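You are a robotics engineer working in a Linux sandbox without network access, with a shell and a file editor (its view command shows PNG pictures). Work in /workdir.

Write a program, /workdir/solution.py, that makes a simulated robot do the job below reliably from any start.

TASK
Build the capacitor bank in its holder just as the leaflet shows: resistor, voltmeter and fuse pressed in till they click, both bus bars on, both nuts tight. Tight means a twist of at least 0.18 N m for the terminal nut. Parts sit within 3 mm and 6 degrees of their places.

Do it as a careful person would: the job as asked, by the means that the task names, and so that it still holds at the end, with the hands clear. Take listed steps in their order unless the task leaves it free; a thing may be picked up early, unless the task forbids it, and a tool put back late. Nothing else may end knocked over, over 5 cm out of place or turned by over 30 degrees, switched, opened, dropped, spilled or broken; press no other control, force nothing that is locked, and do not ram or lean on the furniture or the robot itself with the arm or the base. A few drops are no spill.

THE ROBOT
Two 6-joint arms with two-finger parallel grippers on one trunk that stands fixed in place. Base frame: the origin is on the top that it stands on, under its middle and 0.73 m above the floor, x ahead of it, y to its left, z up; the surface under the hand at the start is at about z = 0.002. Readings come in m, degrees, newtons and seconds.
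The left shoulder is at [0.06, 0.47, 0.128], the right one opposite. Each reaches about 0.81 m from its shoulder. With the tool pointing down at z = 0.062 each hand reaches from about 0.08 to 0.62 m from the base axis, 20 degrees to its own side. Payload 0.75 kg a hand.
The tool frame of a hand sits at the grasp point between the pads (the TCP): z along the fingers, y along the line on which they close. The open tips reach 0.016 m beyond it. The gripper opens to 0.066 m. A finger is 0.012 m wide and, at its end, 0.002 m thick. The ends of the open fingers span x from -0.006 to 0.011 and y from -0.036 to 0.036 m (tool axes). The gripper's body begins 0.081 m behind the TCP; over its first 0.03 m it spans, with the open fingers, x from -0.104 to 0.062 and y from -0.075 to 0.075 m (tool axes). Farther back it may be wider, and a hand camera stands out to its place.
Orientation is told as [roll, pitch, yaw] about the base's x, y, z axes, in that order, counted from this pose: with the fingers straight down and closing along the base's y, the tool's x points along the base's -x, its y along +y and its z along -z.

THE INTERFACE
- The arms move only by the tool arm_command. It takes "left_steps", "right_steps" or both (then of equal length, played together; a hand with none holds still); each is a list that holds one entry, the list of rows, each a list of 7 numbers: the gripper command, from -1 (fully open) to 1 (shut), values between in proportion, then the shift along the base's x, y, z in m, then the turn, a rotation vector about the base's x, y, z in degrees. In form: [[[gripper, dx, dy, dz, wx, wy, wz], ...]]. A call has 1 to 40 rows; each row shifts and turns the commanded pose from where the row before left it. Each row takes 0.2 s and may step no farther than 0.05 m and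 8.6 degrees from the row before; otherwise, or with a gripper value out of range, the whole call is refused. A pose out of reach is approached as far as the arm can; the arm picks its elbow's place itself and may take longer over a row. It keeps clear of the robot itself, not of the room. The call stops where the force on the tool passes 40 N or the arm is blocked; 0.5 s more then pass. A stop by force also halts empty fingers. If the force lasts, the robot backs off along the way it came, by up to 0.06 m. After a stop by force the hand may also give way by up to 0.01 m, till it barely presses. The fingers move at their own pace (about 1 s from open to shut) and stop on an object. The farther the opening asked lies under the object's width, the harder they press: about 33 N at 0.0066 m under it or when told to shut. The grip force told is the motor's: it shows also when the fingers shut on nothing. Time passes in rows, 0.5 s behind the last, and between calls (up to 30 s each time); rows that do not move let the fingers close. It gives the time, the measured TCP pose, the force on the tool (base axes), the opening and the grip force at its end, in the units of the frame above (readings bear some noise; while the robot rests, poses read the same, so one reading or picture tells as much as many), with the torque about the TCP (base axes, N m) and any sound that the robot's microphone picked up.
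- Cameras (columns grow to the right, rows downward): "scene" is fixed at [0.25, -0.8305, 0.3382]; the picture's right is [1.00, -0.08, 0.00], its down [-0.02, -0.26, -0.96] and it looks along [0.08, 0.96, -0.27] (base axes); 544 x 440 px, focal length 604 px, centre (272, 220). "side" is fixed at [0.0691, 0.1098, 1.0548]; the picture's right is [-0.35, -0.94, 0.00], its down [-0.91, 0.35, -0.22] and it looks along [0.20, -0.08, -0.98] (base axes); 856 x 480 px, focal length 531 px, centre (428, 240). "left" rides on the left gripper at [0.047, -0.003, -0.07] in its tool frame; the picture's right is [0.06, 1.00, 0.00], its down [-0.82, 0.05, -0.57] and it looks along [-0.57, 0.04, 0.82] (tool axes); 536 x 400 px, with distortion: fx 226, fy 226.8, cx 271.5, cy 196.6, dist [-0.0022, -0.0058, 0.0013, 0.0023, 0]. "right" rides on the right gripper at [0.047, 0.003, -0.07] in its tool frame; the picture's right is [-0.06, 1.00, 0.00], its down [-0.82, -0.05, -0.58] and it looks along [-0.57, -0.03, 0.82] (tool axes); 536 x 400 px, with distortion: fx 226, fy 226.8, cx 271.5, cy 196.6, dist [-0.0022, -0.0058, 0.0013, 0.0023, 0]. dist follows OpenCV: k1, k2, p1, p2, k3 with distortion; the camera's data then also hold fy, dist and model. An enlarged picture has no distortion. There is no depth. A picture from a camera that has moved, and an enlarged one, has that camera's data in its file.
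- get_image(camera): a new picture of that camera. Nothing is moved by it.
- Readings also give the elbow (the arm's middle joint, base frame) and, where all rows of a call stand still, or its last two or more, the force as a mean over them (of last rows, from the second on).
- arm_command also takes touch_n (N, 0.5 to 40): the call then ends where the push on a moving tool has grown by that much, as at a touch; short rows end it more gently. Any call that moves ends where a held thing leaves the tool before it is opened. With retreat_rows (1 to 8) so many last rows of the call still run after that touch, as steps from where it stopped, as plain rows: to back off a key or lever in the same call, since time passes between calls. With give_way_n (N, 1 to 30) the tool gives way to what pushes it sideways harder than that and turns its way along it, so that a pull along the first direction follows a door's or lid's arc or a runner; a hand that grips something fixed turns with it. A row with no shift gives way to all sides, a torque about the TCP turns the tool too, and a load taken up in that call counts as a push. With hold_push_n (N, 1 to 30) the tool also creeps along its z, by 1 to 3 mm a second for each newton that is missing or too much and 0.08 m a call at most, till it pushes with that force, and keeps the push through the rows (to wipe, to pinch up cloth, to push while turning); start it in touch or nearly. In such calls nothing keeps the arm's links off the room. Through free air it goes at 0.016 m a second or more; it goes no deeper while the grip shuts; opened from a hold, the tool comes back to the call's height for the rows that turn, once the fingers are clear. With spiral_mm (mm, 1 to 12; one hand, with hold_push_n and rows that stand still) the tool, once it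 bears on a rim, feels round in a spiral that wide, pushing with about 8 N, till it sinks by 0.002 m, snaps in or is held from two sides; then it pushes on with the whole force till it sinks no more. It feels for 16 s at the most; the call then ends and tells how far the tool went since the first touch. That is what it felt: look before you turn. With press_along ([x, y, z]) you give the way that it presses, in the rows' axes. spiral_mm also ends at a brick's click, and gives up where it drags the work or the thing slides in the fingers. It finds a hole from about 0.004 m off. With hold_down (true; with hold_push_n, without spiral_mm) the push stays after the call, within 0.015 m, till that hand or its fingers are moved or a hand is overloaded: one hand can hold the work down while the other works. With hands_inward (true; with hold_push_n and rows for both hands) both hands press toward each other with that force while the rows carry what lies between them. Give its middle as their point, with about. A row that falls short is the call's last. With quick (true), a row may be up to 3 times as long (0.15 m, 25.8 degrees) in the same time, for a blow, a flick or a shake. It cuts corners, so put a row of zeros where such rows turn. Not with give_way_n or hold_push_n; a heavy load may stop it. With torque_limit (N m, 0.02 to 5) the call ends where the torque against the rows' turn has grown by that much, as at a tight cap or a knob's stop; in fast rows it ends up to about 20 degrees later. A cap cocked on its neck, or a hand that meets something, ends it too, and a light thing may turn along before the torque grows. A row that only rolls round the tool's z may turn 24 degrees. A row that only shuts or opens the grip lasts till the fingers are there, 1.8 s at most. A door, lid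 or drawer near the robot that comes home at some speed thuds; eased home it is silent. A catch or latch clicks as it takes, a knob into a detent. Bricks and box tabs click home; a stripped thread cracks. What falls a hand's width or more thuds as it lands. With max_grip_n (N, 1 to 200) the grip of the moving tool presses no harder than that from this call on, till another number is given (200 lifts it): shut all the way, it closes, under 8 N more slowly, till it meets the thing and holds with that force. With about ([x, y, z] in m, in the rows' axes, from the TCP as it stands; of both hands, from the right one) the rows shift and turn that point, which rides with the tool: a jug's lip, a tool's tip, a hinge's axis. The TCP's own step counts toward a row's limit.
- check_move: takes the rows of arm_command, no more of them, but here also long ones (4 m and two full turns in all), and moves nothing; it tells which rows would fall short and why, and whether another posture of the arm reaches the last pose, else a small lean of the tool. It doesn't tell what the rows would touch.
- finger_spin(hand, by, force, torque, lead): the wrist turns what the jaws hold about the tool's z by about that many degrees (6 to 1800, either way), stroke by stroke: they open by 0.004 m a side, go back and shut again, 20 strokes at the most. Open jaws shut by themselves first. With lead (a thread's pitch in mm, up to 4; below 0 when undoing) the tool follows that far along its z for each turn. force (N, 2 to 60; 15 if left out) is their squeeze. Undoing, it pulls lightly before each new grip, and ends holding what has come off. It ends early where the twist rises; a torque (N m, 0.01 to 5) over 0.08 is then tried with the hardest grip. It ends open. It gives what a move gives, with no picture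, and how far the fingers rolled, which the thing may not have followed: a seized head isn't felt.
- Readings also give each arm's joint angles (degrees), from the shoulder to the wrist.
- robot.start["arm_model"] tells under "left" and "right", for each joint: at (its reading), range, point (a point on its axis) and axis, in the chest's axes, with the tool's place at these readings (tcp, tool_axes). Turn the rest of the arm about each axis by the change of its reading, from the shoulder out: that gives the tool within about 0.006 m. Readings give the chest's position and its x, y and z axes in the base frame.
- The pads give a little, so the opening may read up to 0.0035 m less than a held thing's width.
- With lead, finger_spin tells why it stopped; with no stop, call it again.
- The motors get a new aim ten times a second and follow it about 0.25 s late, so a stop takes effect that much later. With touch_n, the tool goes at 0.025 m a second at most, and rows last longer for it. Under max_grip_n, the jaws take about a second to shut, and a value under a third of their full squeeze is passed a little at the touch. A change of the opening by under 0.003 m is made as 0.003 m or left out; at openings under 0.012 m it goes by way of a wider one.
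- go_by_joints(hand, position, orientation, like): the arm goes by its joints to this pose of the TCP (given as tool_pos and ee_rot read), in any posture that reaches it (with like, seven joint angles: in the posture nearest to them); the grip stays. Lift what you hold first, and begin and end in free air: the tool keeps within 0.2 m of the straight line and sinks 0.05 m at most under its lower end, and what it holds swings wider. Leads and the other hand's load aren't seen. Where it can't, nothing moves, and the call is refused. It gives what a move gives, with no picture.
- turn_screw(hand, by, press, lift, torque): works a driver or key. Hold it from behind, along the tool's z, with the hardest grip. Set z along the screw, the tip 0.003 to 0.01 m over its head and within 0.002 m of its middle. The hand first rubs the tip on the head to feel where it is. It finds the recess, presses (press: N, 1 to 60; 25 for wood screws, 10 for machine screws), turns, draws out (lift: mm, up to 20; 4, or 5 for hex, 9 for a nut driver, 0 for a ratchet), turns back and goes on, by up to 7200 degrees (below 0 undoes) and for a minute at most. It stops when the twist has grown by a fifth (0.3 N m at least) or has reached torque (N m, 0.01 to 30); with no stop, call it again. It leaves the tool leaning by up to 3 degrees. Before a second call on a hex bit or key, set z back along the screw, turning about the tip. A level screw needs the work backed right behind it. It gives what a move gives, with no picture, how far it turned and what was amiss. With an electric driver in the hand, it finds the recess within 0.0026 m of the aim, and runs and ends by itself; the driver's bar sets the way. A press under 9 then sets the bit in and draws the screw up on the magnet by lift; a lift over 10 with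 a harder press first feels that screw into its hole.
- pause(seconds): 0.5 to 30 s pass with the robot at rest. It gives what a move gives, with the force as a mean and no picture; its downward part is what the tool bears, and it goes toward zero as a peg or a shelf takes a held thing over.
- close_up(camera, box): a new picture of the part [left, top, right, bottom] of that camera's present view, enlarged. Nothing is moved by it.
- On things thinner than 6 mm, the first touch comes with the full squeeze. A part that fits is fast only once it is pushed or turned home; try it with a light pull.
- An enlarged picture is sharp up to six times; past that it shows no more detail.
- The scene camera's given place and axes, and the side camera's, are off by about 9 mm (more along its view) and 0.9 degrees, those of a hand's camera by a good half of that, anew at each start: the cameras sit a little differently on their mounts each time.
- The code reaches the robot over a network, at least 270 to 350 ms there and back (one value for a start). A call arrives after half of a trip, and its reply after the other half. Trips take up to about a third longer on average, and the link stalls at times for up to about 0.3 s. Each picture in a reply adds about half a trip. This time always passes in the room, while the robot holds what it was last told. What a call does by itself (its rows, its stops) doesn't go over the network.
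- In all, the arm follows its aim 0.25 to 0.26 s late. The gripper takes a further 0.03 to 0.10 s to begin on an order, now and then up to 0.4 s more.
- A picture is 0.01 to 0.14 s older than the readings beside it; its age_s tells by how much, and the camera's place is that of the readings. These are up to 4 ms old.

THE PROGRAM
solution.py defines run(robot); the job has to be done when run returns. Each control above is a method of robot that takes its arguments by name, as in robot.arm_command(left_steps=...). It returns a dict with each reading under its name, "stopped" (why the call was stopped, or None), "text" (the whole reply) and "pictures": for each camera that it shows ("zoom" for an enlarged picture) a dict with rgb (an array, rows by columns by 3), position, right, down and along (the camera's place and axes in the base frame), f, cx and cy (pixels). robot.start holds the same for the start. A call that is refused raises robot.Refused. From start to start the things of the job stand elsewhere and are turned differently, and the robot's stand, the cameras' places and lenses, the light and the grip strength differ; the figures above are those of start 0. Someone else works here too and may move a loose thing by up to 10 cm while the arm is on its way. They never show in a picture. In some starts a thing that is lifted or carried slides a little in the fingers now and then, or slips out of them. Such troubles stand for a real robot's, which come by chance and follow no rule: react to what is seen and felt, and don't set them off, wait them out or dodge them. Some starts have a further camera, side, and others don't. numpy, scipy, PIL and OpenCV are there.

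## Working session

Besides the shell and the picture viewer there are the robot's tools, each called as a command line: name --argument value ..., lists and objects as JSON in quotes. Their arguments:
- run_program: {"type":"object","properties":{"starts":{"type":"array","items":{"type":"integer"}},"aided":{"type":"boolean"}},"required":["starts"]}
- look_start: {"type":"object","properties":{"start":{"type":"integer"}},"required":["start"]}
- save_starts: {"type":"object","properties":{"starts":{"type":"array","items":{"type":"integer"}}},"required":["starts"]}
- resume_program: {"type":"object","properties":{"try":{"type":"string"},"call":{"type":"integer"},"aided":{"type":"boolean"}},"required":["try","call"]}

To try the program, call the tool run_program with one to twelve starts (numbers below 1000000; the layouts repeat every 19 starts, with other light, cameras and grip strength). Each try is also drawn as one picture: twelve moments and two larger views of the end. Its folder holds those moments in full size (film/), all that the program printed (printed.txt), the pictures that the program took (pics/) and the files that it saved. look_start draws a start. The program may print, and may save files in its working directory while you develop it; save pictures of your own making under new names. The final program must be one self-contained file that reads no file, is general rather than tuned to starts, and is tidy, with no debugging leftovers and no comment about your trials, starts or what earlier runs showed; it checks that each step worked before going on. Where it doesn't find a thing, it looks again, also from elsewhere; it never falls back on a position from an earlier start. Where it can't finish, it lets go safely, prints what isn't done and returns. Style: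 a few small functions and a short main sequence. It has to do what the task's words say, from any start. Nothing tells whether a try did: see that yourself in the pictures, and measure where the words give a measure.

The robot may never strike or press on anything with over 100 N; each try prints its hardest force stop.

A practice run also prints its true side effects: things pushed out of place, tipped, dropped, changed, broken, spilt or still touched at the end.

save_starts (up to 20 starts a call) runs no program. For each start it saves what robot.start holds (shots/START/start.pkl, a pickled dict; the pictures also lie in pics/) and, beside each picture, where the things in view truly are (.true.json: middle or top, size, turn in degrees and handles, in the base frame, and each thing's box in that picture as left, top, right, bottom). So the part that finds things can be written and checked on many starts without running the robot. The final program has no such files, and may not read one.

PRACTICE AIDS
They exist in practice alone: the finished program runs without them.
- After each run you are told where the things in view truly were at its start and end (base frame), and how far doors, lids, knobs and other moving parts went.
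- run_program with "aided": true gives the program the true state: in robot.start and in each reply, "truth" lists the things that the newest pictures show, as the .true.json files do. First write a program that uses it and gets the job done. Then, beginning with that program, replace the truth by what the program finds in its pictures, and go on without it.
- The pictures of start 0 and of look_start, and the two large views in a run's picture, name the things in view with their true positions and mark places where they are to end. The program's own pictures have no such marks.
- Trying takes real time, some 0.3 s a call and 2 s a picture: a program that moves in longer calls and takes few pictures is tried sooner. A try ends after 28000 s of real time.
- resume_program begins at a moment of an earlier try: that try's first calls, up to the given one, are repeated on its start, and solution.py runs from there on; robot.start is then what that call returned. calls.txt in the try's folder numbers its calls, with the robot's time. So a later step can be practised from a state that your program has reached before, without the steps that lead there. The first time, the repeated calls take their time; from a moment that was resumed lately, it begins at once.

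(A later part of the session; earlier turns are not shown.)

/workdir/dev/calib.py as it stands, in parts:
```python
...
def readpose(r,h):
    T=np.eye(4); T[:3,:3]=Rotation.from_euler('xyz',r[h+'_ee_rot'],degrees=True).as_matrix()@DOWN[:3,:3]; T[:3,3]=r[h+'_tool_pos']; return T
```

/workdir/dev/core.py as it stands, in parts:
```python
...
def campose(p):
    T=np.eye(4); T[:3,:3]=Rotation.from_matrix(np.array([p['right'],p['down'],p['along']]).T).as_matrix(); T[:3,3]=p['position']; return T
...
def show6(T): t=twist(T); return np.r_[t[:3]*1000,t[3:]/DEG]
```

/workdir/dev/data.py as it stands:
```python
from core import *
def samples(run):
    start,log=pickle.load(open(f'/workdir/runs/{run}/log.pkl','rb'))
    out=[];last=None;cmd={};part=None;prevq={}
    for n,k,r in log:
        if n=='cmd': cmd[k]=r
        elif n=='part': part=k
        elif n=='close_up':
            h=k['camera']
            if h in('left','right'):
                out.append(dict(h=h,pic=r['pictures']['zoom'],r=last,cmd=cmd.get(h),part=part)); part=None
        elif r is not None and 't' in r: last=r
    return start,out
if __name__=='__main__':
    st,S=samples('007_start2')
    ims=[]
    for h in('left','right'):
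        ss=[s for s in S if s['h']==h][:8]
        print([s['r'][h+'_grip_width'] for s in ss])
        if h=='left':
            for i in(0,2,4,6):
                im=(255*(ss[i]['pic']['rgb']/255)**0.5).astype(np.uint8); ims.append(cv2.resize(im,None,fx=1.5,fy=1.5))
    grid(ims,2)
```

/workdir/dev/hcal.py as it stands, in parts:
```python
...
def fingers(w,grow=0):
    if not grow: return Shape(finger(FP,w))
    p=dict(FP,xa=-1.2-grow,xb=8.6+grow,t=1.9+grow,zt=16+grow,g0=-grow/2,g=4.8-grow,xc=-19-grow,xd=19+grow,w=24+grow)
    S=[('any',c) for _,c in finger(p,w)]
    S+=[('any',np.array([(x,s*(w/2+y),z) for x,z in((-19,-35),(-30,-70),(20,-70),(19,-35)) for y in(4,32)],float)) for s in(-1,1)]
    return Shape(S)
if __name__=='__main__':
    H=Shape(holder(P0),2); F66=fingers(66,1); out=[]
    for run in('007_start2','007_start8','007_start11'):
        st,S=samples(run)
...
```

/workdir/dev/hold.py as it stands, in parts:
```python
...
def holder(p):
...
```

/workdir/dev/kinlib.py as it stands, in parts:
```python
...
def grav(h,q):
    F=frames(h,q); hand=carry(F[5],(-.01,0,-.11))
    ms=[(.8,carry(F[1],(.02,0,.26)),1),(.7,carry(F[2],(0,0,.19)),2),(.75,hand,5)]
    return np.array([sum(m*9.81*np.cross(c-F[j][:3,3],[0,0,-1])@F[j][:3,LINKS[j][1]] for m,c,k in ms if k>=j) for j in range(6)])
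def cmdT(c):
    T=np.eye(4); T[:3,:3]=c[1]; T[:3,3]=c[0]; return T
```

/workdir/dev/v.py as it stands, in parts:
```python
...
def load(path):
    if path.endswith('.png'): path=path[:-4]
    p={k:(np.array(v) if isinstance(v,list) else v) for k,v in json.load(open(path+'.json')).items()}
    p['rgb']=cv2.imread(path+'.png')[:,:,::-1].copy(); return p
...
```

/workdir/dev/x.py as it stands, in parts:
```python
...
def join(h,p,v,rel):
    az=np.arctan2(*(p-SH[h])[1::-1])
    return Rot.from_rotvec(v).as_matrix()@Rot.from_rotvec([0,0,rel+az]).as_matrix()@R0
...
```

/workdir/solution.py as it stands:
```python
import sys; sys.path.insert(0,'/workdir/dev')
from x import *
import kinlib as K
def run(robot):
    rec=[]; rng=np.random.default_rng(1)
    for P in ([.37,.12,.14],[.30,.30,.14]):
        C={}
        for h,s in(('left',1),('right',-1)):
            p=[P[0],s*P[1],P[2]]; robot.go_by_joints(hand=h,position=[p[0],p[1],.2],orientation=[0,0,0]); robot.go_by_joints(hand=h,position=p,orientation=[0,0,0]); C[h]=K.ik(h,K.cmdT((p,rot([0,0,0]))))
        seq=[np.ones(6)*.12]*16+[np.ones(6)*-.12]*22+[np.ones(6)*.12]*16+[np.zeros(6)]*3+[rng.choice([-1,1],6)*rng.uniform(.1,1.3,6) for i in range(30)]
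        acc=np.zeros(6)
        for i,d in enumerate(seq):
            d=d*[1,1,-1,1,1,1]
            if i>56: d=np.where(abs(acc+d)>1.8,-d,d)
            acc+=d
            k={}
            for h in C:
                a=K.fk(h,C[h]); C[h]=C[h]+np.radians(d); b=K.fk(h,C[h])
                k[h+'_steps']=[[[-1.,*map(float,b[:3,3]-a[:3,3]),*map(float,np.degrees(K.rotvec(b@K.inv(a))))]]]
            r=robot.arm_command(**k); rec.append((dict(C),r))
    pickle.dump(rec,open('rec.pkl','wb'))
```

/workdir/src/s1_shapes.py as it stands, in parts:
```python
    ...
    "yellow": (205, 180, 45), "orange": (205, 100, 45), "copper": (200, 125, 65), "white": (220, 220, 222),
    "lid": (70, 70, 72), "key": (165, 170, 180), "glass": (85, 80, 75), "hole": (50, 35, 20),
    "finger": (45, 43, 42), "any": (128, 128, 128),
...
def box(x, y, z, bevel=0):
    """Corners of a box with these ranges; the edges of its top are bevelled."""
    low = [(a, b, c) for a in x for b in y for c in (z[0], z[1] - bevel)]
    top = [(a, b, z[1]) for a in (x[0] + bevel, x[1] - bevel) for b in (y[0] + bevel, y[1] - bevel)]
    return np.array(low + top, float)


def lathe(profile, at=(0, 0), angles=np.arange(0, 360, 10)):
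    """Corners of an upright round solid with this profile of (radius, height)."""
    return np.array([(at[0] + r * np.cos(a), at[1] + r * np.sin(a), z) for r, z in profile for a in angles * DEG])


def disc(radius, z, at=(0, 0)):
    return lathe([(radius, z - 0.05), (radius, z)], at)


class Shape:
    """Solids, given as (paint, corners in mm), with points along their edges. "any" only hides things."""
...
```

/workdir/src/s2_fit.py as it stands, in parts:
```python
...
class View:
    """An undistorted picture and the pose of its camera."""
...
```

```bash
cd /workdir; cat > src/s0_geometry.py <<'E'
import itertools

import cv2
import numpy as np
from scipy.spatial import ConvexHull
from scipy.spatial.transform import Rotation

MM = 0.001
DEG = np.pi / 180


# ---------------------------------------------------------------- poses (4 x 4 matrices, or stacks of them)

def pose(shift=(0, 0, 0), turn=(0, 0, 0)):
    """The pose with this shift (m) and this rotation vector (rad)."""
    T = np.eye(4)
    T[:3, :3] = cv2.Rodrigues(np.array(turn, float))[0]
    T[:3, 3] = shift
    return T


def spin(axis, degrees):
    """The turn about the axis "x", "y" or "z"."""
    angle = np.asarray(degrees) * DEG
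    i, j = {"x": (1, 2), "y": (2, 0), "z": (0, 1)}[axis]
    T = np.tile(np.eye(4), angle.shape + (1, 1))
    T[..., i, i] = T[..., j, j] = np.cos(angle)
    T[..., j, i], T[..., i, j] = np.sin(angle), -np.sin(angle)
    return T


def flat(x, y, z, yaw):
    return pose((x, y, z)) @ spin("z", yaw)


def raised(T, height):
    return pose((0, 0, height)) @ T


def inv(T):
    out = np.array(T)
    out[..., :3, :3] = T[..., :3, :3].swapaxes(-1, -2)
    out[..., :3, 3:] = -out[..., :3, :3] @ T[..., :3, 3:]
    return out


def carry(T, points):
    points = np.asarray(points)
    return points @ T[..., :3, :3].swapaxes(-1, -2) + (T[..., :3, 3] if points.ndim == 1 else T[..., None, :3, 3])


def twist(T):
    """Shift and rotation vector of a pose, as six numbers."""
    return np.concatenate([T[..., :3, 3], Rotation.from_matrix(T[..., :3, :3]).as_rotvec()], -1)


def heading(direction):
    return np.arctan2(direction[..., 1], direction[..., 0]) / DEG


def wrapped(degrees):
    return (degrees + 180) % 360 - 180


def norm(v):
    return np.linalg.norm(v, axis=-1)
E
cat > src/s3_kinematics.py <<'E'


# ---------------------------------------------------------------- the arms' joints (degrees)

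LINKS = [("z", (0, 0, 0)), ("y", (0, 0, 0)), ("y", (0.06, 0, 0.3)), ("z", (0, 0, 0.3)), ("y", (0, 0, 0)),
         ("z", (0, 0, 0.1997))]
LINK_POSES = [pose(shift) for _, shift in LINKS]
JOINT_LOW, JOINT_HIGH = np.array([-120, -95, 22, -110, 8, -165]), np.array([120, 66, 165, 110, 122, 165])


def link_frames(shoulder, joints):
    frames = [pose(shoulder)]
    for k, (axis, _) in enumerate(LINKS):
        frames.append(frames[-1] @ LINK_POSES[k] @ spin(axis, joints[..., k]))
    return frames[1:]


def tool_at(shoulder, joints):
    return link_frames(shoulder, joints)[-1]


def joints_for(shoulder, tool):
    """The joint angles, elbow up, that put the tool there; out of reach the elbow comes out straight."""
    wrist = tool[..., :3, 3] - LINKS[5][1][2] * tool[..., :3, 2] - shoulder
    (offset, _, rise), fore = LINKS[2][1], LINKS[3][1][2]
    upper, crook = np.hypot(offset, rise), np.arctan2(offset, rise)
    bend = np.arccos(np.clip((norm(wrist) ** 2 - upper ** 2 - fore ** 2) / (2 * upper * fore), -1, 1))
    lean = np.arctan2(norm(wrist[..., :2]), wrist[..., 2]) - np.arctan2(np.sin(bend), upper / fore + np.cos(bend))
    waist, lift, elbow = heading(wrist), (lean - crook) / DEG, (bend + crook) / DEG
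    R = spin("y", -lift - elbow) @ spin("z", -waist) @ tool
    return np.stack([waist, lift, elbow, heading(R[..., 2]), np.arccos(np.clip(R[..., 2, 2], -1, 1)) / DEG,
                     heading(R[..., 2, :] * (-1, 1, 1, 1))], -1)
E
cd dev; cat > p7.py <<'E'
import os; os.environ['SRC']='s[0-3]_*.py'
from hcal import *
import kinlib as K
SH=K.SH
P=pickle.load(open('P.pkl','rb')); H=Shape(holder(P),2); F=fingers(66,1)
S=[s for s in pickle.load(open('kin.pkl','rb')) if s['share']>.7]
O=[o for o in pickle.load(open('pobs.pkl','rb')) if o['share']>.6]
obs=[dict(run=s['run'],h=s['h'],k=-1,q=joints_for(SH[s['h']],s['tool']),qc=joints_for(SH[s['h']],K.cmdT(s['cmd'])),seen=inv(s['cam_in_H']),I=s['I'],mount=s['mount'],T0=s['H0']) for s in S]
obs+=[dict(o,q=o['q']/DEG,qc=o['qc']/DEG) for o in O]
pickle.dump(obs,open('obs.pkl','wb'))
E
python3 p7.py; cat > p8.py <<'E'
import os; os.environ['SRC']='s[0-3]_*.py'
from core import *
import kinlib as K
SH=K.SH; OBS=pickle.load(open('obs.pkl','rb'))
def solve(run,extra,nx,sx,useparts=True,show=False):
    obs=[o for o in OBS if o['run']==run]; ks=sorted({o['k'] for o in obs}); ki=np.array([ks.index(o['k']) for o in obs])
    T0=np.array([[o for o in obs if o['k']==k][0].get('T',flat(.37,obs[0]['T0'][1,3],.007,-90)) for k in ks])
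    q=np.array([o['q'] for o in obs]); qc=np.array([o['qc'] for o in obs]); hi=np.array([o['h']=='right' for o in obs])*1
    g=np.array([K.grav(o['h'],o['q']*DEG) for o in obs])
    sh=np.array([pose(SH[o['h']]) for o in obs]); seen=np.array([o['mount']@o['seen'] for o in obs])
    Sig=np.diag(np.r_[[.15e-3]*3,[.002]*3]**2)
    L=np.array([np.linalg.cholesky(np.linalg.inv(np.linalg.inv(o['I']+np.eye(6)*1e-2)+Sig)).T for o in obs])
    if not useparts: L[ki>0]*=1e-1
    N=12+nx; sp=np.r_[np.tile(np.r_[1.2,1,1,2.5,1.2,3,[.004]*3,[.008]*3,sx],2),[.02,.02,.001,.002,.002,.1],np.tile([.02,.02,.02,.1,.1,.1],len(ks)-1)]
    def err(x):
        Y=x[:2*N].reshape(2,N); Mt=np.array([pose(y[6:9],y[9:12]) for y in Y])[hi]
        T=np.array([t@pose(y[:3],y[3:]) for t,y in zip(T0,x[2*N:].reshape(-1,6))])[ki]
        tool=extra(q,qc,g,Y[hi][:,:6],Y[hi][:,12:])
        return twist(inv(T)@sh@tool@Mt@seen),sh@tool,T
    f=lambda x:np.einsum('nij,nj->ni',L,err(x)[0]).ravel()
    x=np.zeros(len(sp))
    for it in range(6):
        r=f(x); J=np.array([(f(x+d*1e-3)-r)*1e3 for d in np.diag(sp)]).T
        w=np.repeat(1/(1+(r.reshape(-1,6)**2).sum(1)/25),6) if it>1 else np.ones(len(r))
        x=x-sp*np.linalg.solve(J.T@(w[:,None]*J)+np.eye(len(x)),J.T@(w*r)+x/sp)
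    r=f(x).reshape(-1,6); e,tool,T=err(x); c=(r**2).sum(1)
    print(run[4:],'chi holder %.1f parts %.1f'%(c[ki==0].mean(),c[ki>0].mean()),'holder',e[ki==0].std(0)*np.r_[[1000]*3,[1/DEG]*3],'at',T[0][:3,3]*1000)
    for y in x[:2*N].reshape(2,N): print('    ',y[:6],y[6:9]*1000,y[9:12]/DEG,y[12:])
    if show:
        for i in np.flatnonzero(ki>0):
            p=np.array([0,0,.06 if 'can' in obs[i]['name'] else .012]); d=e[i,:3]+np.cross(e[i,3:],p)
            print(obs[i]['h'],obs[i]['name'][:6],ki[i],q[i].round(0),(qc-q)[i],'tool',(inv(tool[i])@T[i])[:3,:3]@d*1000,round(c[i]))
plain=lambda q,qc,g,dq,e: tool_at(np.zeros(3),q+dq)
if __name__=='__main__':
    solve('007_start2',plain,0,[],show=True); solve('007_start8',plain,0,[]); solve('007_start11',plain,0,[])
E
time python3 p8.py
```

```text
start2 chi holder 4.8 parts 25.7 holder [0.25 0.26 0.34 0.16 0.14 0.09] at [374.63  10.23   8.32]
     [-0.53  0.05  0.08  1.12 -1.51 -1.03] [-0.33  0.78  1.73] [-0.13  0.28 -0.02] []
     [ 0.79  0.49 -0.62 -2.31 -0.23 -2.72] [-0.84  0.36  0.78] [-0.19  0.08 -0.06] []
left can ca 1 [-74.   1. 108.   0.  72. 138.] [-0.26 -0.82 -0.86 -0.07  0.41 -0.03] tool [0.18 1.31 0.18] 51
left can ca 1 [-74.   1. 108.   0.  72.  28.] [-0.22 -0.77 -0.87 -0.1  -0.02 -0.46] tool [ 0.33  0.71 -0.18] 18
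left can ca 1 [-74.   1. 108.  -0.  72. -82.] [-0.24 -0.71 -0.97  0.21  0.24 -0.5 ] tool [ 0.5   0.92 -0.  ] 35
left can ca 2 [-20.  39.  51.   0.  92.  71.] [-0.24 -0.69 -0.61 -0.11  0.1   0.2 ] tool [0.19 0.87 0.02] 20
left can ca 2 [-20.  39.  50.  -0.  92. -39.] [-0.4  -0.86 -0.31  0.15  0.01 -0.56] tool [ 0.37  0.75 -0.12] 21
left can ca 2 [ -20.   39.   50.   -0.   92. -148.] [-0.43 -1.04 -0.2   0.16 -0.03 -0.68] tool [0.47 0.85 0.27] 30
left can ca 3 [-34.   4. 106.   0.  73. 113.] [-0.69 -1.32 -0.38 -0.03 -0.14 -0.15] tool [ 0.31  1.02 -0.37] 41
left can ca 3 [-34.   3. 106.  -0.  72.   4.] [-0.7  -0.97 -0.9   0.11  0.46 -0.89] tool [ 0.31  0.66 -0.01] 14
left can ca 3 [ -34.    3.  106.    0.   72. -106.] [-0.61 -0.85 -0.97 -0.02  0.46 -0.36] tool [ 0.77  0.91 -0.06] 45
left bus ba 4 [-60.   1. 109.  -0.  72.  83.] [-0.5   0.1  -1.59  0.03  0.38  0.07] tool [-0.07  0.97 -0.24] 39
left bus ba 4 [-60.   1. 109.   0.  72. -26.] [-0.41 -0.01 -1.29 -0.    0.4  -0.34] tool [ 0.98  0.22 -4.85] 36
left bus ba 4 [ -60.    1.  109.    0.   72. -137.] [-0.35 -0.02 -1.27 -0.05  0.37 -0.26] tool [ 0.54  1.11 -1.78] 47
right bus ba 5 [ 70.  -2. 112.   0.  71. 117.] [-0.62 -1.2   0.08 -0.07 -0.08 -0.85] tool [-0.74  0.73 -0.04] 34
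right bus ba 5 [ 70.  -2. 112.   0.  72.   8.] [-0.74 -1.18  0.07 -0.08 -0.19 -1.15] tool [-0.55  0.7  -0.7 ] 9
right bus ba 5 [  70.   -2.  112.    0.   72. -103.] [-0.73 -1.13  0.06 -0.11 -0.28 -0.73] tool [-0.83  0.71  1.01] 23
right termin 6 [51. 10. 96. -0. 75. 80.] [-0.85 -0.09 -0.97  0.05  0.26 -0.47] tool [ 0.39  0.83 -1.96] 26
right termin 6 [ 51.  10.  96.   0.  75. -30.] [-0.82 -0.28 -0.84 -0.02 -0.05 -1.03] tool [ 0.59  0.71 -2.32] 17
right termin 6 [  51.   10.   96.    0.   75. -140.] [-0.8  -0.36 -0.62 -0.05 -0.16 -0.99] tool [ 0.08  0.47 -0.08] 10
right termin 7 [ 43.  29.  68.  -0.  85. 147.] [-1.03 -0.45 -0.79  0.14 -0.1  -0.83] tool [-0.11  0.53  0.28] 11
right termin 7 [43. 29. 68. -0. 84. 38.] [-1.02 -0.39 -0.87  0.14  0.14 -1.12] tool [ 0.79  0.84 -3.43] 27
right termin 7 [ 43.  29.  68.  -0.  85. -72.] [-1.   -0.49 -0.8   0.09 -0.1  -0.9 ] tool [ 0.41  0.88 -1.52] 23
right voltme 8 [ 37.   4. 105.  -0.  73. 130.] [-1.27 -1.15 -0.22  0.   -0.33 -0.57] tool [-0.67  0.61  0.33] 22
right voltme 8 [ 37.   4. 105.   0.  73.  21.] [-1.24 -1.01 -0.42 -0.01 -0.28 -1.12] tool [-0.58  0.63  0.67] 14
right voltme 8 [ 37.   4. 105.   0.  73. -89.] [-1.21 -0.9  -0.56 -0.02 -0.14 -1.09] tool [-0.63  0.53  1.22] 33
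right fuse c 9 [40. 17. 87.  0. 77. 78.] [-0.86  0.54 -2.01 -0.02  0.64 -0.61] tool [-0.46  0.59  0.76] 13
right fuse c 9 [ 40.  17.  87.   0.  78. -32.] [-0.86  0.37 -1.75 -0.08  0.39 -0.7 ] tool [-0.84  0.4   1.72] 14
right fuse c 9 [  40.   17.   86.    0.   78. -142.] [-0.85  0.21 -1.44 -0.14  0.07 -0.57] tool [-0.35  0.62  0.8 ] 18
start8 chi holder 3.8 parts 12.0 holder [0.24 0.21 0.28 0.18 0.12 0.07] at [371.86  62.18  10.59]
     [ 1.42 -0.38 -0.1  -3.    1.37  1.9 ] [ 3.12  2.87 -7.49] [0.07 0.14 0.04] []
     [-0.15 -0.41  0.6   1.1  -1.05 -4.05] [-1.11  0.14  0.68] [ 0.08 -0.25 -0.09] []
start11 chi holder 2.8 parts 7552.6 holder [0.18 0.19 0.22 0.18 0.1  0.05] at [372.39 -44.88   7.7 ]
     [-0.61  0.23 -0.21 -0.13 -1.13 -2.27] [-1.12 -1.02  1.62] [ 0.2   0.03 -0.05] []
     [ 0.27  0.49  0.04 -2.28  0.4  -4.74] [-0.18 -0.08  0.58] [ 0.29 -0.24 -0.11] []
real	0m1.138s
user	0m1.981s
sys	0m0.066s
```

```bash
cd /workdir/dev; cat > p9.py <<'E'
from p8 import *
import p8
for run in('007_start2','007_start8','007_start11'):
    obs=[o for o in OBS if o['run']==run]; isp=np.array([o['k']>=0 for o in obs])*1.
    print(np.percentile([o['q'][5] for o in obs if o['k']<0],[0,10,50,90,100]))
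    def ex(q,qc,g,dq,e):
        T=tool_at(np.zeros(3),q+dq); m=np.array([o['mount'] for o in obs])
        return T@m@spin('x',e[:,0]*isp)@spin('y',e[:,1]*isp)@spin('z',e[:,2]*isp)@inv(m)
    solve(run,ex,3,[1]*3)
A0=[s for s in pickle.load(open('hcal.pkl','rb'))]
print({(s['pic']['f'],s['pic']['cx'],s['pic']['cy'],s['pic']['rgb'].shape) for s in A0})
E
python3 p9.py; grep -n -i "zoom\|close" /workdir/runs/005_start4/calls.txt | sed -n 14,19p | cut -c1-200; grep -n -i "close" /workdir/runs/007_start2/calls.txt | cut -d' ' -f3- | cut -c1-120 | sed 's/^[0-9. s]*//' | sort | uniq -c | sort -rn | head
```

```text
[-142.86 -108.05   23.18  123.89  149.42]
start2 chi holder 3.0 parts 5.1 holder [0.16 0.19 0.28 0.14 0.13 0.09] at [374.78  10.41   8.38]
     [-0.51  0.08  0.03  1.12 -1.46 -1.08] [-0.2  1.2  1.6] [-0.03  0.25  0.01] [-0.15 -0.86  1.21]
     [ 0.74  0.5  -0.63 -2.26 -0.27 -2.79] [-1.02  0.97  0.75] [-0.06  0.11 -0.06] [ 0.13 -0.64  0.92]
[-150.3  -135.71  -10.17  127.47  144.54]
start8 chi holder 2.7 parts 2.4 holder [0.2  0.16 0.27 0.16 0.11 0.06] at [372.06  62.06  10.82]
     [ 1.42 -0.35 -0.17 -2.98  1.41  1.94] [ 3.12  3.47 -7.57] [0.19 0.16 0.05] [ 0.01 -0.43  0.32]
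     [-0.17 -0.44  0.61  1.1  -1.05 -4.03] [-1.14  0.29  0.71] [ 0.11 -0.25 -0.09] [ 0.05 -0.14  0.08]
[-143.14 -131.98   18.53  120.99  131.43]
start11 chi holder 2.2 parts 7604.2 holder [0.14 0.16 0.22 0.18 0.08 0.05] at [372.47 -44.82   7.85]
     [-0.59  0.25 -0.24 -0.14 -1.1  -2.28] [-1.21 -1.18  1.51] [ 0.16  0.04 -0.04] [ 0.26  0.66 -0.5 ]
     [ 0.26  0.51 -0.01 -2.27  0.42 -4.8 ] [-0.1  -0.42  0.46] [ 0.22 -0.25 -0.11] [-0.1   0.34 -0.34]
{(670.9, 281.0, 338.1, (396, 536, 3)), (669.1, 281.1, 412.0, (396, 536, 3)), (285.5, 275.7, 255.1, (396, 536, 3)), (262.2, 275.6, 235.4, (396, 536, 3))}
14:14 6.4 s close_up
17:17 8.9 s close_up
18:18 9.4 s close_up
21:21 12.3 s close_up
22:22 12.8 s close_up
27:27 17.8 s close_up
    119 close_up
```

```bash
cd /workdir/dev; cat > p10.py <<'E'
from hcal import *
A=pickle.load(open('hcal.pkl','rb')); F=fingers(66)
for run in('007_start2','007_start11'):
  for h in('left','right'):
    ss=[s for s in A if s['run']==run and s['h']==h and s['pic']['f']<300]
    print(run,h)
    for s in ss[0:38:9]+ss[38::2]:
        v=View(s['pic'],s['mount']); T,sh,I=fit([v],F,np.eye(4),[.002]*3+[.001]*3,.002)
        print('   ',s['r']['t'],s['part'] is not None,show6(T),round(sh,2),s['r'][h+'_grip_width'])
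E
python3 p10.py
```

```text
007_start2 left
    23.1 False [-0.    0.04 -0.04 -0.   -0.    0.01] 0.92 0.066
    50.1 False [ 0.04  0.03 -0.13  0.   -0.    0.  ] 1.0 0.066
    83.0 False [ 0.04  0.01 -0.22 -0.   -0.    0.01] 0.91 0.066
    116.3 False [-0.   -0.01 -0.07  0.    0.    0.  ] 1.0 0.066
    154.3 False [ 0.02 -0.01 -0.   -0.    0.    0.01] 0.96 0.066
    216.3 True [ 0.07  0.01 -0.23  0.   -0.   -0.  ] 0.97 0.066
    225.2 True [ 0.04 -0.01 -0.22 -0.   -0.    0.01] 0.91 0.066
007_start2 right
    247.7 False [ 0.02 -0.01 -0.37 -0.   -0.    0.01] 0.96 0.066
    282.1 False [ 0.   -0.04 -0.33 -0.   -0.    0.  ] 0.98 0.066
    312.8 False [ 0.07  0.02 -0.43  0.   -0.   -0.  ] 0.98 0.066
    347.1 False [ 0.02  0.03 -0.27 -0.   -0.    0.  ] 0.96 0.066
    382.4 False [ 0.04 -0.03 -0.37 -0.   -0.    0.  ] 1.0 0.066
    393.2 True [ 0.07  0.   -0.57 -0.   -0.    0.  ] 0.98 0.066
    402.3 True [ 0.11 -0.02 -0.55 -0.   -0.    0.01] 0.93 0.066
007_start11 left
    24.3 False [-0.   -0.01 -0.2   0.   -0.   -0.  ] 0.99 0.0661
    66.4 False [-0.02  0.05 -0.14  0.01 -0.   -0.01] 1.0 0.0661
    99.1 False [ 0.06  0.   -0.33  0.01 -0.   -0.01] 0.87 0.0661
    136.3 False [ 0.05  0.01 -0.31  0.   -0.   -0.01] 0.94 0.0661
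    168.7 False [-0.02 -0.02 -0.12 -0.   -0.   -0.  ] 0.91 0.0661
    230.2 True [ 0.05 -0.02 -0.52  0.01 -0.   -0.01] 0.88 0.0661
    239.2 True [ 0.04  0.02 -0.49  0.01 -0.   -0.01] 1.0 0.0661
007_start11 right
    262.5 False [-0.04 -0.03 -0.14 -0.    0.   -0.  ] 0.93 0.0661
    302.1 False [ 0.03  0.02 -0.27 -0.    0.   -0.  ] 0.8 0.0661
    334.3 False [ 0.    0.05 -0.22 -0.    0.   -0.  ] 0.99 0.0661
    367.8 False [ 0.06 -0.03 -0.3   0.    0.   -0.01] 0.88 0.0661
    403.0 False [ 0.07 -0.   -0.56  0.01  0.   -0.02] 0.9 0.0661
    416.6 True [ 0.01 -0.07 -0.45  0.    0.   -0.01] 0.98 0.0661
    425.6 True [ 0.05 -0.04 -0.55 -0.    0.   -0.01] 0.98 0.0661
```

```bash
cd /workdir/dev; cat > p11.py <<'E'
from p8 import *
for run in('007_start2','007_start8','007_start11'):
  for h in('left','right'):
    o=[o for o in OBS if o['run']==run and o['h']==h]
    print(run,h,show6(o[0]['mount']),show6(o[-1]['mount']))
E
python3 p11.py; cat kin0.py | head -40; git -C /workdir log 2>/dev/null | head -3; cat /workdir/runs/007_start2/calls.txt | sed -n 100,108p
```

```text
007_start2 left [ 46.47  -1.97 -65.38 -28.18 -26.38  83.37] [ 46.47  -1.97 -65.38 -28.18 -26.38  83.37]
007_start2 right [ 50.88   4.44 -74.81 -26.8  -28.77  89.96] [ 50.88   4.44 -74.81 -26.8  -28.77  89.96]
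007_start8 left [ 49.68  -2.82 -66.42 -28.04 -26.32  83.75] [ 49.68  -2.82 -66.42 -28.04 -26.32  83.75]
007_start8 right [ 48.62  -2.27 -73.12 -26.74 -28.75  89.65] [ 48.62  -2.27 -73.12 -26.74 -28.75  89.65]
007_start11 left [ 48.64  -2.16 -76.56 -28.39 -26.4   83.62] [ 48.64  -2.16 -76.56 -28.39 -26.4   83.62]
007_start11 right [ 43.49   0.24 -69.41 -26.85 -28.88  89.84] [ 43.49   0.24 -69.41 -26.85 -28.88  89.84]
from hcal import *
S=pickle.load(open('hcal.pkl','rb')); F66=fingers(66,1)
P=pickle.load(open('P.pkl','rb')); H=Shape(holder(P),2)
out=[]
for s in S:
    if s['part'] is not None: continue
    tool=campose(s['pic'])@inv(s['told']); v=View(s['pic'],tool@s['mount'])
    T,sh,I=fit([v],H,s['H'],[.03]*3+[.1]*3,.004,[(F66,tool)])
    out.append(dict(run=s['run'],h=s['h'],tool=tool,cam_in_H=inv(T)@v.camera,share=sh,I=I,cmd=s['cmd'],r=s['r'],mount=s['mount'],H0=s['H0']))
pickle.dump(out,open('kin.pkl','wb'))
100 186.7 s arm_command
101 187.0 s close_up
102 191.1 s arm_command
103 191.4 s close_up
104 200.3 s arm_command
105 200.7 s close_up
106 204.7 s arm_command
107 205.1 s close_up
108 209.1 s arm_command
```

```bash
cd /workdir/dev; sed -i "s/q=joints_for(SH\[s\['h'\]\],s\['tool'\])/q=joints_for(SH[s['h']],readpose(s['r'],s['h']))/" p7.py; python3 p7.py; cat > p9.py <<'E'
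from p8 import *
import p8
p8.OBS[:]=[o for o in OBS if not(o['run']=='007_start11' and o['k']>=0 and o['name'].startswith('bleed')) ]
for run in('007_start2','007_start8','007_start11'):
    solve(run,plain,0,[])
    solve(run,lambda q,qc,g,dq,e: tool_at(np.zeros(3),q+dq+e*g),6,[.2]*6)
    solve(run,lambda q,qc,g,dq,e: tool_at(np.zeros(3),q+dq+e*np.tanh((qc-q-np.array([0,-1,-.5,0,.07,0]))*4)),6,[.2]*6)
E
python3 p9.py
```

```text
start2 chi holder 5.0 parts 5.7 holder [0.23 0.28 0.3  0.16 0.13 0.09] at [374.81   9.04   9.47]
     [-0.58  0.09 -0.01  1.16 -1.37 -1.04] [-0.56 -0.04  0.73] [-0.03  0.2  -0.02] []
     [ 0.65  0.41 -0.64 -2.22 -0.19 -2.85] [-0.45  0.03  0.41] [-0.06  0.17 -0.07] []
start2 chi holder 4.7 parts 5.8 holder [0.23 0.28 0.25 0.15 0.12 0.07] at [375.54   9.16   8.67]
     [-0.51  0.36 -0.27  1.17 -1.34 -1.01] [-0.56 -0.04  1.3 ] [-0.03  0.18 -0.02] [ 0.   -0.02  0.04  0.11  0.13  0.  ]
     [ 0.61  0.92 -0.8  -2.25 -0.16 -2.87] [-0.43  0.02  0.46] [-0.06  0.16 -0.07] [ 0.   -0.04 -0.01 -0.05  0.08  0.  ]
start2 chi holder 4.4 parts 5.9 holder [0.21 0.26 0.31 0.15 0.13 0.09] at [374.89   9.05   9.47]
     [-0.58  0.11  0.02  1.18 -1.41 -1.04] [-0.53 -0.05  0.4 ] [-0.03  0.19 -0.02] [0.01 0.01 0.01 0.05 0.   0.03]
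     [ 0.63  0.43 -0.67 -2.21 -0.18 -2.87] [-0.45  0.05  0.41] [-0.06  0.17 -0.07] [-0.01 -0.01  0.01  0.    0.02 -0.03]
start8 chi holder 9.0 parts 4.0 holder [0.33 0.36 0.33 0.19 0.13 0.08] at [371.72  61.18  10.95]
     [ 1.41 -0.33 -0.08 -2.95  1.35  1.95] [ 3.36  2.79 -8.42] [0.35 0.1  0.05] []
     [-0.25 -0.55  0.73  1.2  -1.07 -4.04] [-0.35  0.03  0.66] [ 0.2  -0.34 -0.09] []
start8 chi holder 8.2 parts 3.6 holder [0.32 0.36 0.31 0.18 0.13 0.06] at [370.12  60.76  11.46]
     [ 1.27 -0.57  0.26 -3.01  1.36  1.88] [ 3.34  2.8  -8.63] [0.36 0.12 0.04] [ 0.    0.02 -0.06  0.07 -0.12 -0.  ]
     [-0.16 -1.28  1.17  1.26 -1.12 -3.95] [-0.53  0.05  1.01] [ 0.21 -0.29 -0.09] [ 0.    0.05 -0.02  0.3  -0.02  0.  ]
start8 chi holder 8.4 parts 3.8 holder [0.31 0.36 0.32 0.18 0.13 0.07] at [371.55  61.4   11.17]
     [ 1.41 -0.4  -0.06 -2.93  1.37  1.93] [ 3.33  2.78 -8.32] [0.34 0.1  0.04] [ 0.03  0.02  0.03  0.02 -0.    0.01]
     [-0.22 -0.58  0.8   1.19 -1.15 -4.04] [-0.37  0.04  0.56] [ 0.21 -0.32 -0.09] [0.   0.02 0.03 0.03 0.05 0.02]
start11 chi holder 4.1 parts 8661.7 holder [0.19 0.26 0.29 0.19 0.08 0.06] at [372.48 -43.58   7.93]
     [-0.56  0.32 -0.33 -0.09 -1.1  -2.29] [-0.35  0.03  0.95] [ 0.11  0.1  -0.05] []
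     [ 0.34  0.46 -0.02 -2.32  0.4  -4.78] [-0.4   0.08  0.84] [ 0.17 -0.19 -0.11] []
start11 chi holder 3.9 parts 8661.3 holder [0.19 0.26 0.28 0.18 0.08 0.06] at [372.92 -43.22   7.5 ]
     [-0.52  0.38 -0.33 -0.07 -1.11 -2.29] [-0.33  0.03  0.79] [ 0.11  0.1  -0.05] [ 0.    0.    0.   -0.04 -0.05 -0.  ]
     [ 0.33  0.69 -0.6  -2.33  0.37 -4.81] [-0.39  0.06  1.24] [ 0.16 -0.21 -0.11] [ 0.   -0.02  0.14  0.05  0.    0.  ]
start11 chi holder 3.9 parts 8664.2 holder [0.17 0.25 0.29 0.19 0.08 0.06] at [372.5  -43.64   8.09]
     [-0.56  0.35 -0.35 -0.09 -1.11 -2.28] [-0.36  0.03  0.68] [ 0.1   0.11 -0.05] [-0.    0.01  0.02  0.02  0.02 -0.03]
     [ 0.35  0.45 -0.02 -2.32  0.41 -4.8 ] [-0.4   0.09  0.79] [ 0.17 -0.19 -0.11] [-0.03  0.    0.01 -0.    0.01  0.04]
```

```bash
cd /workdir/dev; cat > p12.py <<'E'
from calib import *
A=pickle.load(open('hcal.pkl','rb'))
for run in('007_start2','007_start8','007_start11'):
  st,_=pickle.load(open(f'/workdir/runs/{run}/log.pkl','rb'))
  for h in('left','right'):
    ss=[s for s in A if s['run']==run and s['h']==h]
    T=np.array([readpose(s['r'],h) for s in ss]); C=np.array([campose(s['pic']) for s in ss])
    M=np.concatenate([T[:,:3,:3],np.tile(np.eye(3),(len(T),1,1))],2).reshape(-1,6); b=(C-T)[:,:3,3].ravel()
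    x=np.linalg.lstsq(M,b,rcond=None)[0]; e=(b-M@x).reshape(-1,3)*1000
    R=np.array([show6(t)[3:] for t in inv(T)@C])
    print(run,h,x*1000,'res',e.std(0),abs(e).max(0),R.mean(0),R.std(0),'chest',st['chest position'],st['chest axes'][0])
print(np.array(ss[0]['pic']['position'])*1000,ss[0]['pic']['right'].tolist())
E
python3 p12.py
```

```text
007_start2 left [ 47.29  -2.81 -69.73  -0.51   1.34  -0.63] res [0.16 0.17 0.17] [0.47 0.34 0.41] [-28.07 -26.44  83.63] [0.06 0.05 0.05] chest [0.0001, -0.0002, 0.1281] [1.0, 0.0, 0.0]
007_start2 right [ 47.25   2.83 -70.39   0.43   0.78  -0.23] res [0.15 0.19 0.17] [0.35 0.54 0.36] [-26.87 -28.52  90.21] [0.05 0.04 0.03] chest [0.0001, -0.0002, 0.1281] [1.0, 0.0, 0.0]
007_start8 left [ 47.3   -2.85 -69.95   0.64   0.76  -0.5 ] res [0.22 0.21 0.17] [0.83 0.54 0.44] [-28.05 -26.46  83.69] [0.14 0.12 0.06] chest [-0.0001, 0.0, 0.1279] [1.0, 0.0, 0.0]
007_start8 right [ 47.28   2.83 -70.1    0.58   0.03   0.03] res [0.17 0.22 0.24] [0.41 0.65 0.97] [-26.9  -28.54  90.27] [0.13 0.11 0.05] chest [-0.0001, 0.0, 0.1279] [1.0, 0.0, 0.0]
007_start11 left [ 47.28  -2.87 -70.1    0.68  -1.18  -0.92] res [0.18 0.2  0.19] [0.5  0.47 0.53] [-28.1  -26.43  83.57] [0.06 0.06 0.05] chest [-0.0001, 0.0001, 0.128] [1.0, 0.0, 0.0]
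007_start11 right [ 47.26   2.83 -70.05  -0.31  -0.79   0.1 ] res [0.19 0.19 0.26] [0.66 0.41 1.16] [-26.87 -28.51  90.14] [0.07 0.05 0.04] chest [-0.0001, 0.0001, 0.128] [1.0, 0.0, 0.0]
[ 309.3 -218.6  203.5] [-0.6691, 0.7431, 0.0084]
```

```bash
cd /workdir/dev; cat > p13.py <<'E'
import os; os.environ['SRC']='s[0-3]_*.py'
from calib import *
import kinlib as K
SH=K.SH
e=[]
for s in range(39):
    st=pickle.load(open(f'/workdir/shots/{s}/start.pkl','rb'))
    for h,sg in(('left',-1),('right',1)):
        j=np.array(st[h+'_joint angles'])[[0,1,3,4,5,6]]*[sg,1,1,sg,1,sg]
        e.append(joints_for(SH[h],readpose(st,h))-j)
print(np.mean(e,0),np.abs(e).max(0)); print(st['arm_model']['left'] if not isinstance(st['arm_model']['left'],dict) else {k:(v if k!='joints' else v[:2]) for k,v in st['arm_model']['left'].items()})
def arms(h,q):
    F=link_frames(SH[h],q); r=lambda p,k:np.cross(p-F[k][:3,3],[0,0,-1])@F[k][:3,1]
    return np.array([r(F[2][:3,3],1),r(F[4][:3,3],2),r(F[5][:3,3],4)])
for run in('008_start13','008_start18'):
    rec=pickle.load(open(f'/workdir/runs/{run}/rec.pkl','rb'))
    for k in(0,87):
        for h in('left','right'):
            L=np.array([c[h]/DEG-joints_for(SH[h],readpose(r,h)) for c,r in rec[k:k+54]])
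            up=(L[13:16].mean(0)+L[51:54].mean(0))/2; dn=L[33:38].mean(0)
            print(run,h,arms(h,rec[k][0][h]/DEG),'sag',(up+dn)/2,'band',abs(up-dn)/2)
E
python3 p13.py
```

```text
[ 0.01 -0.13  0.19  0.   -0.08 -0.01] [0.1  0.59 1.01 0.14 0.45 0.14]
{'at': [62.53, 42.86, 0.0, 12.49, -0.01, 125.72, 62.14], 'range': [[-175.0, 175.0], [-104.0, 70.0], [0.0, 0.0], [2.0, 178.0], [-175.0, 175.0], [-105.0, 126.0], [-175.0, 175.0]], 'point': [[0.06, 0.47, -0.048], [0.06, 0.47, 0.0], [0.06, 0.47, 0.0], [0.1743, 0.2502, 0.1794], [0.2502, 0.1042, 0.2931], [0.2881, 0.0312, 0.35], [0.2872, 0.033, 0.2452]], 'axis': [[0.0, 0.0, -1.0], [0.8872, 0.4613, 0.0], [0.0, 0.0, 0.0], [0.8872, 0.4613, 0.0], [-0.3795, 0.7299, -0.5685], [0.8872, 0.4614, 0.0002], [0.0085, -0.0168, 0.9998]], 'slides': [False, False, False, False, False, False, False], 'tcp': [0.2865, 0.0346, 0.1503], 'tool_axes': [[-1.0, 0.0058, 0.0078], [0.0059, 0.9998, 0.0167], [-0.0077, 0.0168, -0.9998]]}
008_start13 left [ 0.17  0.3  -0.  ] sag [-0.09 -1.06 -0.51  0.01  0.04 -0.22] band [0.2  0.71 0.38 0.2  0.22 0.21]
008_start13 right [ 0.17  0.3  -0.  ] sag [-0.02 -1.06 -0.56  0.01  0.08 -0.03] band [0.08 0.88 0.53 0.15 0.32 0.06]
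008_start13 left [ 0.01  0.28 -0.  ] sag [-0.06 -0.65 -0.41 -0.02 -0.02 -0.12] band [0.09 0.56 0.39 0.22 0.1  0.09]
008_start13 right [ 0.01  0.28 -0.  ] sag [ 0.04 -0.6  -0.37  0.01 -0.03  0.02] band [0.05 0.5  0.45 0.1  0.3  0.11]
008_start18 left [ 0.17  0.3  -0.  ] sag [-0.01 -1.01 -0.58  0.02  0.13  0.04] band [0.16 0.8  0.44 0.16 0.25 0.24]
008_start18 right [ 0.17  0.3  -0.  ] sag [ 0.02 -1.18 -0.38 -0.1  -0.    0.07] band [0.07 0.9  0.56 0.22 0.38 0.12]
008_start18 left [ 0.01  0.28 -0.  ] sag [-0.05 -0.71 -0.28  0.1  -0.15 -0.11] band [0.1  0.5  0.45 0.24 0.29 0.11]
008_start18 right [ 0.01  0.28 -0.  ] sag [ 0.05 -0.64 -0.38 -0.1   0.02  0.17] band [0.09 0.57 0.41 0.2  0.24 0.04]
```

```bash
cd /workdir; python3 - <<'E'
s=open('src/s1_shapes.py').read()
s=s.replace('"lid": (70, 70, 72)','"lid": (65, 65, 68)')
s+='''

def socket(x, length, width):
    """The four walls of a socket in the holder's front row."""
    ranges = [((x - length, x + length), sorted((FRONT_ROW + s * width, FRONT_ROW + s * (width - 3.2))))
              for s in (-1, 1)]
    ranges += [(sorted((x + s * length, x + s * (length - 3.2))), (FRONT_ROW - width, FRONT_ROW + width))
               for s in (-1, 1)]
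    return [("black", box(xs, ys, (0, 6.7))) for xs, ys in ranges]


def holder_shape():
    solids = [("plate", box((-155, 155), (-82, 38.1), (-5, 0), 1))] + socket(-85, 28.6, 11.1) + socket(0, 27.6, 16.6)
    solids += [("black", lathe([(12.8, 0), (12.8, 11.8)], (85, FRONT_ROW))), ("any", disc(11, 11.9, (85, FRONT_ROW)))]
    for x in RINGS:
        solids += [("wall", lathe([(24.7, 0), (24.7, 14)], (x, 0))), ("rim", disc(24.7, 14.05, (x, 0))),
                   ("wall", disc(21.6, 14.1, (x, 0))), ("any", box((x - 6, x + 6), (-25, -20), (0, 14.2)))]
    for paint, at in POSTS.items():
        solids += [(paint, lathe([(10.5, 0), (8.8, 63.3)], at)),
                   ("brass", lathe([(3.2, 63.3), (3.2, 73.5), (2.2, 75)], at))]
    return Shape(solids, 2)


def can_shape():
    solids = [("blue", lathe([(19, 0), (20, 1), (20, 60)])), ("lid", disc(18, 60.1)),
              ("key", box((-3.6, 3.6), (-26, -19), (1, 14))), ("any", box((-7.5, 7.5), (-20.3, -18), (14, 58)))]
    for paint, at in (("white", (0, -10)), ("red", (0, 10))):
        solids += [(paint, lathe([(6.8, 60), (6.8, 61)], at)), ("any", lathe([(5, 60), (5, 63), (2.6, 70.5)], at))]
    return Shape(solids)


def bar_shape(paint):
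    solids = [(paint, box((-119, 119), (-7.5, 7.5), (0, 3))), (paint, box((-41, -13), (-6, 6), (3, 27), 1))]
    for x in range(-108, 109, 54):
        solids += [("copper", disc(6.5, 3.1, (x, 0))), ("any", disc(4, 3.2, (x, 0)))]
    return Shape(solids)


def finger_shape(opening, halo=0):
    """Both fingers in the tool's frame; with a halo (mm) they only hide what is behind them."""
    solids = []
    for side in (-1, 1):
        tip = box((-1.6 - halo, 8.2 + halo), (-halo / 2, 1.9 + halo), (16.7 + halo,) * 2)
        root = box((-19.3 - halo, 18.6 + halo), (4.8 - halo, 23.7 + halo), (-34.3, -34.3))
        for paint, corners in (("any" if halo else "finger", np.vstack([tip, root])),
                               ("any", np.vstack([root, box((-32, 32), (0, 32), (-62, -45))]))):
            solids.append((paint, (corners + (0, opening / 2, 0)) * (1, side, 1)))
    return Shape(solids)


FRONT_ROW, RINGS, POSTS = -58, (-81, -27, 27, 81), {"black": (-135, -10), "red": (135, 10)}
PLATE_TOP = 0.007
HOLDER = holder_shape()
SHAPES = {
    "resistor": Shape([("green", box((-25, 25), (-7.5, 7.5), (0, 22), 0.8))], 1),
    "voltmeter": Shape([("yellow", box((-24, 24), (-13, 13), (0, 24), 1)),
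                        ("glass", box((-19, 19), (-2.4, 9.6), (24, 24.1)))], 1),
    "fuse": Shape([("brass", lathe([(7.7, 0), (8.7, 1.2), (8.7, 12.8)])),
                   ("orange", lathe([(9, 12.8), (9, 30.7), (8, 31.9)]))], 1),
    "can": can_shape(),
    "black bar": bar_shape("black"),
    "red bar": bar_shape("red"),
    "nut": Shape([("brass", lathe([(13.5, 3), (13.5, 17), (12.5, 18)])), ("hole", disc(3.1, 18.1)),
                  ("any", lathe([(7, 0), (7, 3)]))], 1),
}
'''
open('src/s1_shapes.py','w').write(s)
E
cat >> src/s3_kinematics.py <<'E'


def within_reach(joints):
    return np.all((joints >= JOINT_LOW) & (joints <= JOINT_HIGH), axis=-1)


def lag_range(joints):
    """How far the aim of each joint lies from its reading: the sag, less and plus the friction."""
    lift, fore = joints[1] * DEG, (joints[1] + joints[2]) * DEG
    hand = tool_at(np.zeros(3), np.r_[0, joints[1:]])[0, 2]
    sag = -np.array([0, 0.83 * np.sin(lift + 0.2) + 0.66 * np.sin(fore) + 0.26 * hand,
                     0.45 * np.sin(fore) + 0.18 * hand, 0, 0, 0])
    friction = np.array([0.12, 0.15 + 0.58 * abs(sag[1]), 0.42, 0.17, 0.24, 0.12])
    return sag - friction, sag + friction
E
cat > src/s4_arm.py <<'E'


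# ---------------------------------------------------------------- an arm with its gripper and camera

DOWN = np.diag([-1.0, 1, -1, 1])
FULL_OPENING = 0.066


def camera_pose(picture):
    axes = Rotation.from_matrix(np.array([picture["right"], picture["down"], picture["along"]]).T)
    return pose(picture["position"], axes.as_rotvec())


class Arm:
    """Poses and joint angles are the true ones, as far as the calibration (offsets, mount) knows them."""

    def __init__(self, robot, name):
        self.robot, self.name = robot, name
        self.shoulder = carry(pose(robot.start["chest position"]), robot.start["arm_model"][name]["point"][1])
        self.lens = robot.start["pictures"][name]
        self.offsets, self.grip = np.zeros(6), -1.0
        self.take(robot.start)
        self.mount = inv(self.tool) @ camera_pose(self.lens)

    def take(self, reply, aim=None):
        """Note the readings of a reply. Without a known aim, the joints are taken to rest at their sag."""
        turn = Rotation.from_euler("xyz", reply[self.name + "_ee_rot"], degrees=True).as_rotvec()
        self.read = joints_for(self.shoulder, pose(reply[self.name + "_tool_pos"], turn) @ DOWN)
        self.opening, self.reply = reply[self.name + "_grip_width"], reply
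        self.aim = self.read + np.mean(lag_range(self.read), 0) if aim is None else aim

    @property
    def joints(self):
        return self.read + self.offsets

    @property
    def tool(self):
        return tool_at(self.shoulder, self.joints)

    def command(self, aims, rest, **options):
        """Lead the joints' aim through these angles, then stand still for some rows."""
        poses = tool_at(self.shoulder, np.vstack([self.aim] + list(aims) + [aims[-1]] * rest))
        rows = np.c_[np.full(len(poses) - 1, self.grip), np.diff(poses[:, :3, 3], axis=0),
                     twist(poses[1:] @ inv(poses[:-1]))[:, 3:] / DEG]
        for first in range(0, len(rows), 40):
            reply = self.robot.arm_command(**{self.name + "_steps": [rows[first:first + 40].tolist()]}, **options)
            if reply["stopped"]:
                return self.take(reply)
        self.take(reply, aims[-1])

    def follow(self, path, rest=2, pace=0.03, pressing=False, **options):
        """Move through these joint angles, leading each joint by its sag and friction."""
        here, lag, aims = self.joints, self.aim - self.read, []
        for goal in path:
            step = goal - here
            rows = int(max(abs(step).sum() / 7, (abs(step) @ (0.7, 0.7, 0.5, 0.2, 0.2, 0)) * DEG / pace / 1.5)) + 1
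            for joints in here + step * np.arange(1, rows + 1)[:, None] / rows:
                lag = np.clip(lag + 30 * step, *lag_range(joints))
                aims.append(joints - self.offsets + lag)
            here = goal
        self.command(aims, rest, **options)
        if not pressing:
            self.aim = self.read + np.clip(self.aim - self.read, *lag_range(self.read))
        return not self.reply["stopped"]

    def set_opening(self, opening):
        self.grip = float(np.clip(1 - 2 * opening / FULL_OPENING, -1, 1))
        self.command([self.aim], 1)

    def settle(self, target, points, tolerance, rest=2):
        """One step that brings these points of the tool to where the target pose has them.

        tolerance: the sideways and the vertical miss that weigh alike. Joints start with a jerk, so only those
        move that gain more than they spoil. Returns False where no move is worth making.
        """
        weights = np.tile(1 / np.array(tolerance)[[0, 0, 1]], len(points)) / np.sqrt(len(points))

        def miss(joints):
            tool = tool_at(self.shoulder, joints)
            return np.r_[weights * (carry(tool, points) - carry(target, points)).ravel(),
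                         twist(inv(target) @ tool)[3:] / (1.5 * DEG)]

        error = miss(self.joints)
        slopes = np.array([(miss(self.joints + 0.1 * step) - error) / 0.1 for step in np.eye(6)]).T
        low, high = lag_range(self.read)
        side = (self.aim - self.read - (low + high) / 2) / (high - low) * 2
        best, step = error @ error, None
        for moving in map(np.array, itertools.product((False, True), repeat=6)):
            trial = np.linalg.lstsq(slopes * moving, -error, rcond=1e-9)[0] * moving
            jerk = (0.06 + 0.2 * (high - low) / 2 * (1 - side * np.sign(trial))) * moving
            cost = np.sum((error + slopes @ trial) ** 2) + np.sum((slopes * jerk) ** 2)
            if moving.any() and cost < best:
                best, step = cost, trial
        if step is not None:
            self.follow([self.joints + step], rest, pace=0.015)
        return step is not None

    def view(self, points=None):
        """A picture, enlarged around these points of the room if any are given."""
        size = np.array(self.lens["rgb"].shape[1::-1])
        middle, scale = size / 2, 1.0
        if points is not None:
            local = carry(inv(self.tool @ self.mount), points)
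            pixels = self.lens["f"] * local[:, :2] / np.maximum(local[:, 2:], 0.02) + (self.lens["cx"], self.lens["cy"])
            low, high = np.clip([pixels.min(0), pixels.max(0)], 0, size)
            scale = np.clip(((high - low + 16) / size).max(), 0.2, 1)
            middle = np.clip((low + high) / 2, scale * size / 2, size - scale * size / 2)
        corners = np.r_[middle - scale * size / 2, middle + scale * size / 2].round().astype(int)
        reply = self.robot.close_up(camera=self.name, box=corners.tolist())
        return View(reply["pictures"]["zoom"], self.tool @ self.mount)

    def fingers(self):
        return finger_shape(self.opening / MM, 1.5), self.tool

    def reachable(self, tool):
        """Joint angles for this pose, leaning the tool about its grasp point as far as the reach demands."""
        outward = tool[:3, 3] - self.shoulder
        axis = np.cross(tool[:3, 2], outward)
        for lean in range(0, 60, 2):
            turn = pose(turn=axis / norm(axis) * lean * DEG)
            joints = joints_for(self.shoulder, pose(tool[:3, 3]) @ turn @ pose(-tool[:3, 3]) @ tool)
            if joints[2] >= JOINT_LOW[2] and joints[4] <= JOINT_HIGH[4]:
                break
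        return joints
E
cat > dev/build.py <<'E'
import glob,sys
s=''.join(open(f).read() for f in sorted(glob.glob('/workdir/src/s*_*.py')))
for f in sys.argv[1:]: s+='\n\n'+open('/workdir/dev/'+f).read()
open('/workdir/solution.py','w').write(s); compile(s,'s','exec'); print(len(s.splitlines()),'lines')
E
python3 - <<'E'
import pickle
st=pickle.load(open('/workdir/shots/3/start.pkl','rb')); print(st.keys()); print({k:(v if k!='rgb' else v.shape) for k,v in st['pictures']['left'].items()})
E
```

```text
dict_keys(['stopped', 'text', 't', 'left_tool_pos', 'left_ee_rot', 'left_contact_force', 'left_moment', 'left_grip_width', 'left_finger_force', 'left_joint angles', 'left_elbow', 'right_tool_pos', 'right_ee_rot', 'right_contact_force', 'right_moment', 'right_grip_width', 'right_finger_force', 'right_joint angles', 'right_elbow', 'chest position', 'chest axes', 'pictures', 'arm_model'])
{'position': array([0.2418, 0.0178, 0.3163]), 'right': array([-0.0527,  0.9985,  0.0138]), 'down': array([0.822 , 0.0355, 0.5684]), 'along': array([ 0.5671,  0.0414, -0.8225]), 'f': 226.0, 'cx': 271.5, 'cy': 196.6, 'fy': 226.8, 'dist': array([-0.0022, -0.0058,  0.0013,  0.0023,  0.    ]), 'model': 'radial', 'age_s': 0.072, 'rgb': (400, 536, 3)}
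```

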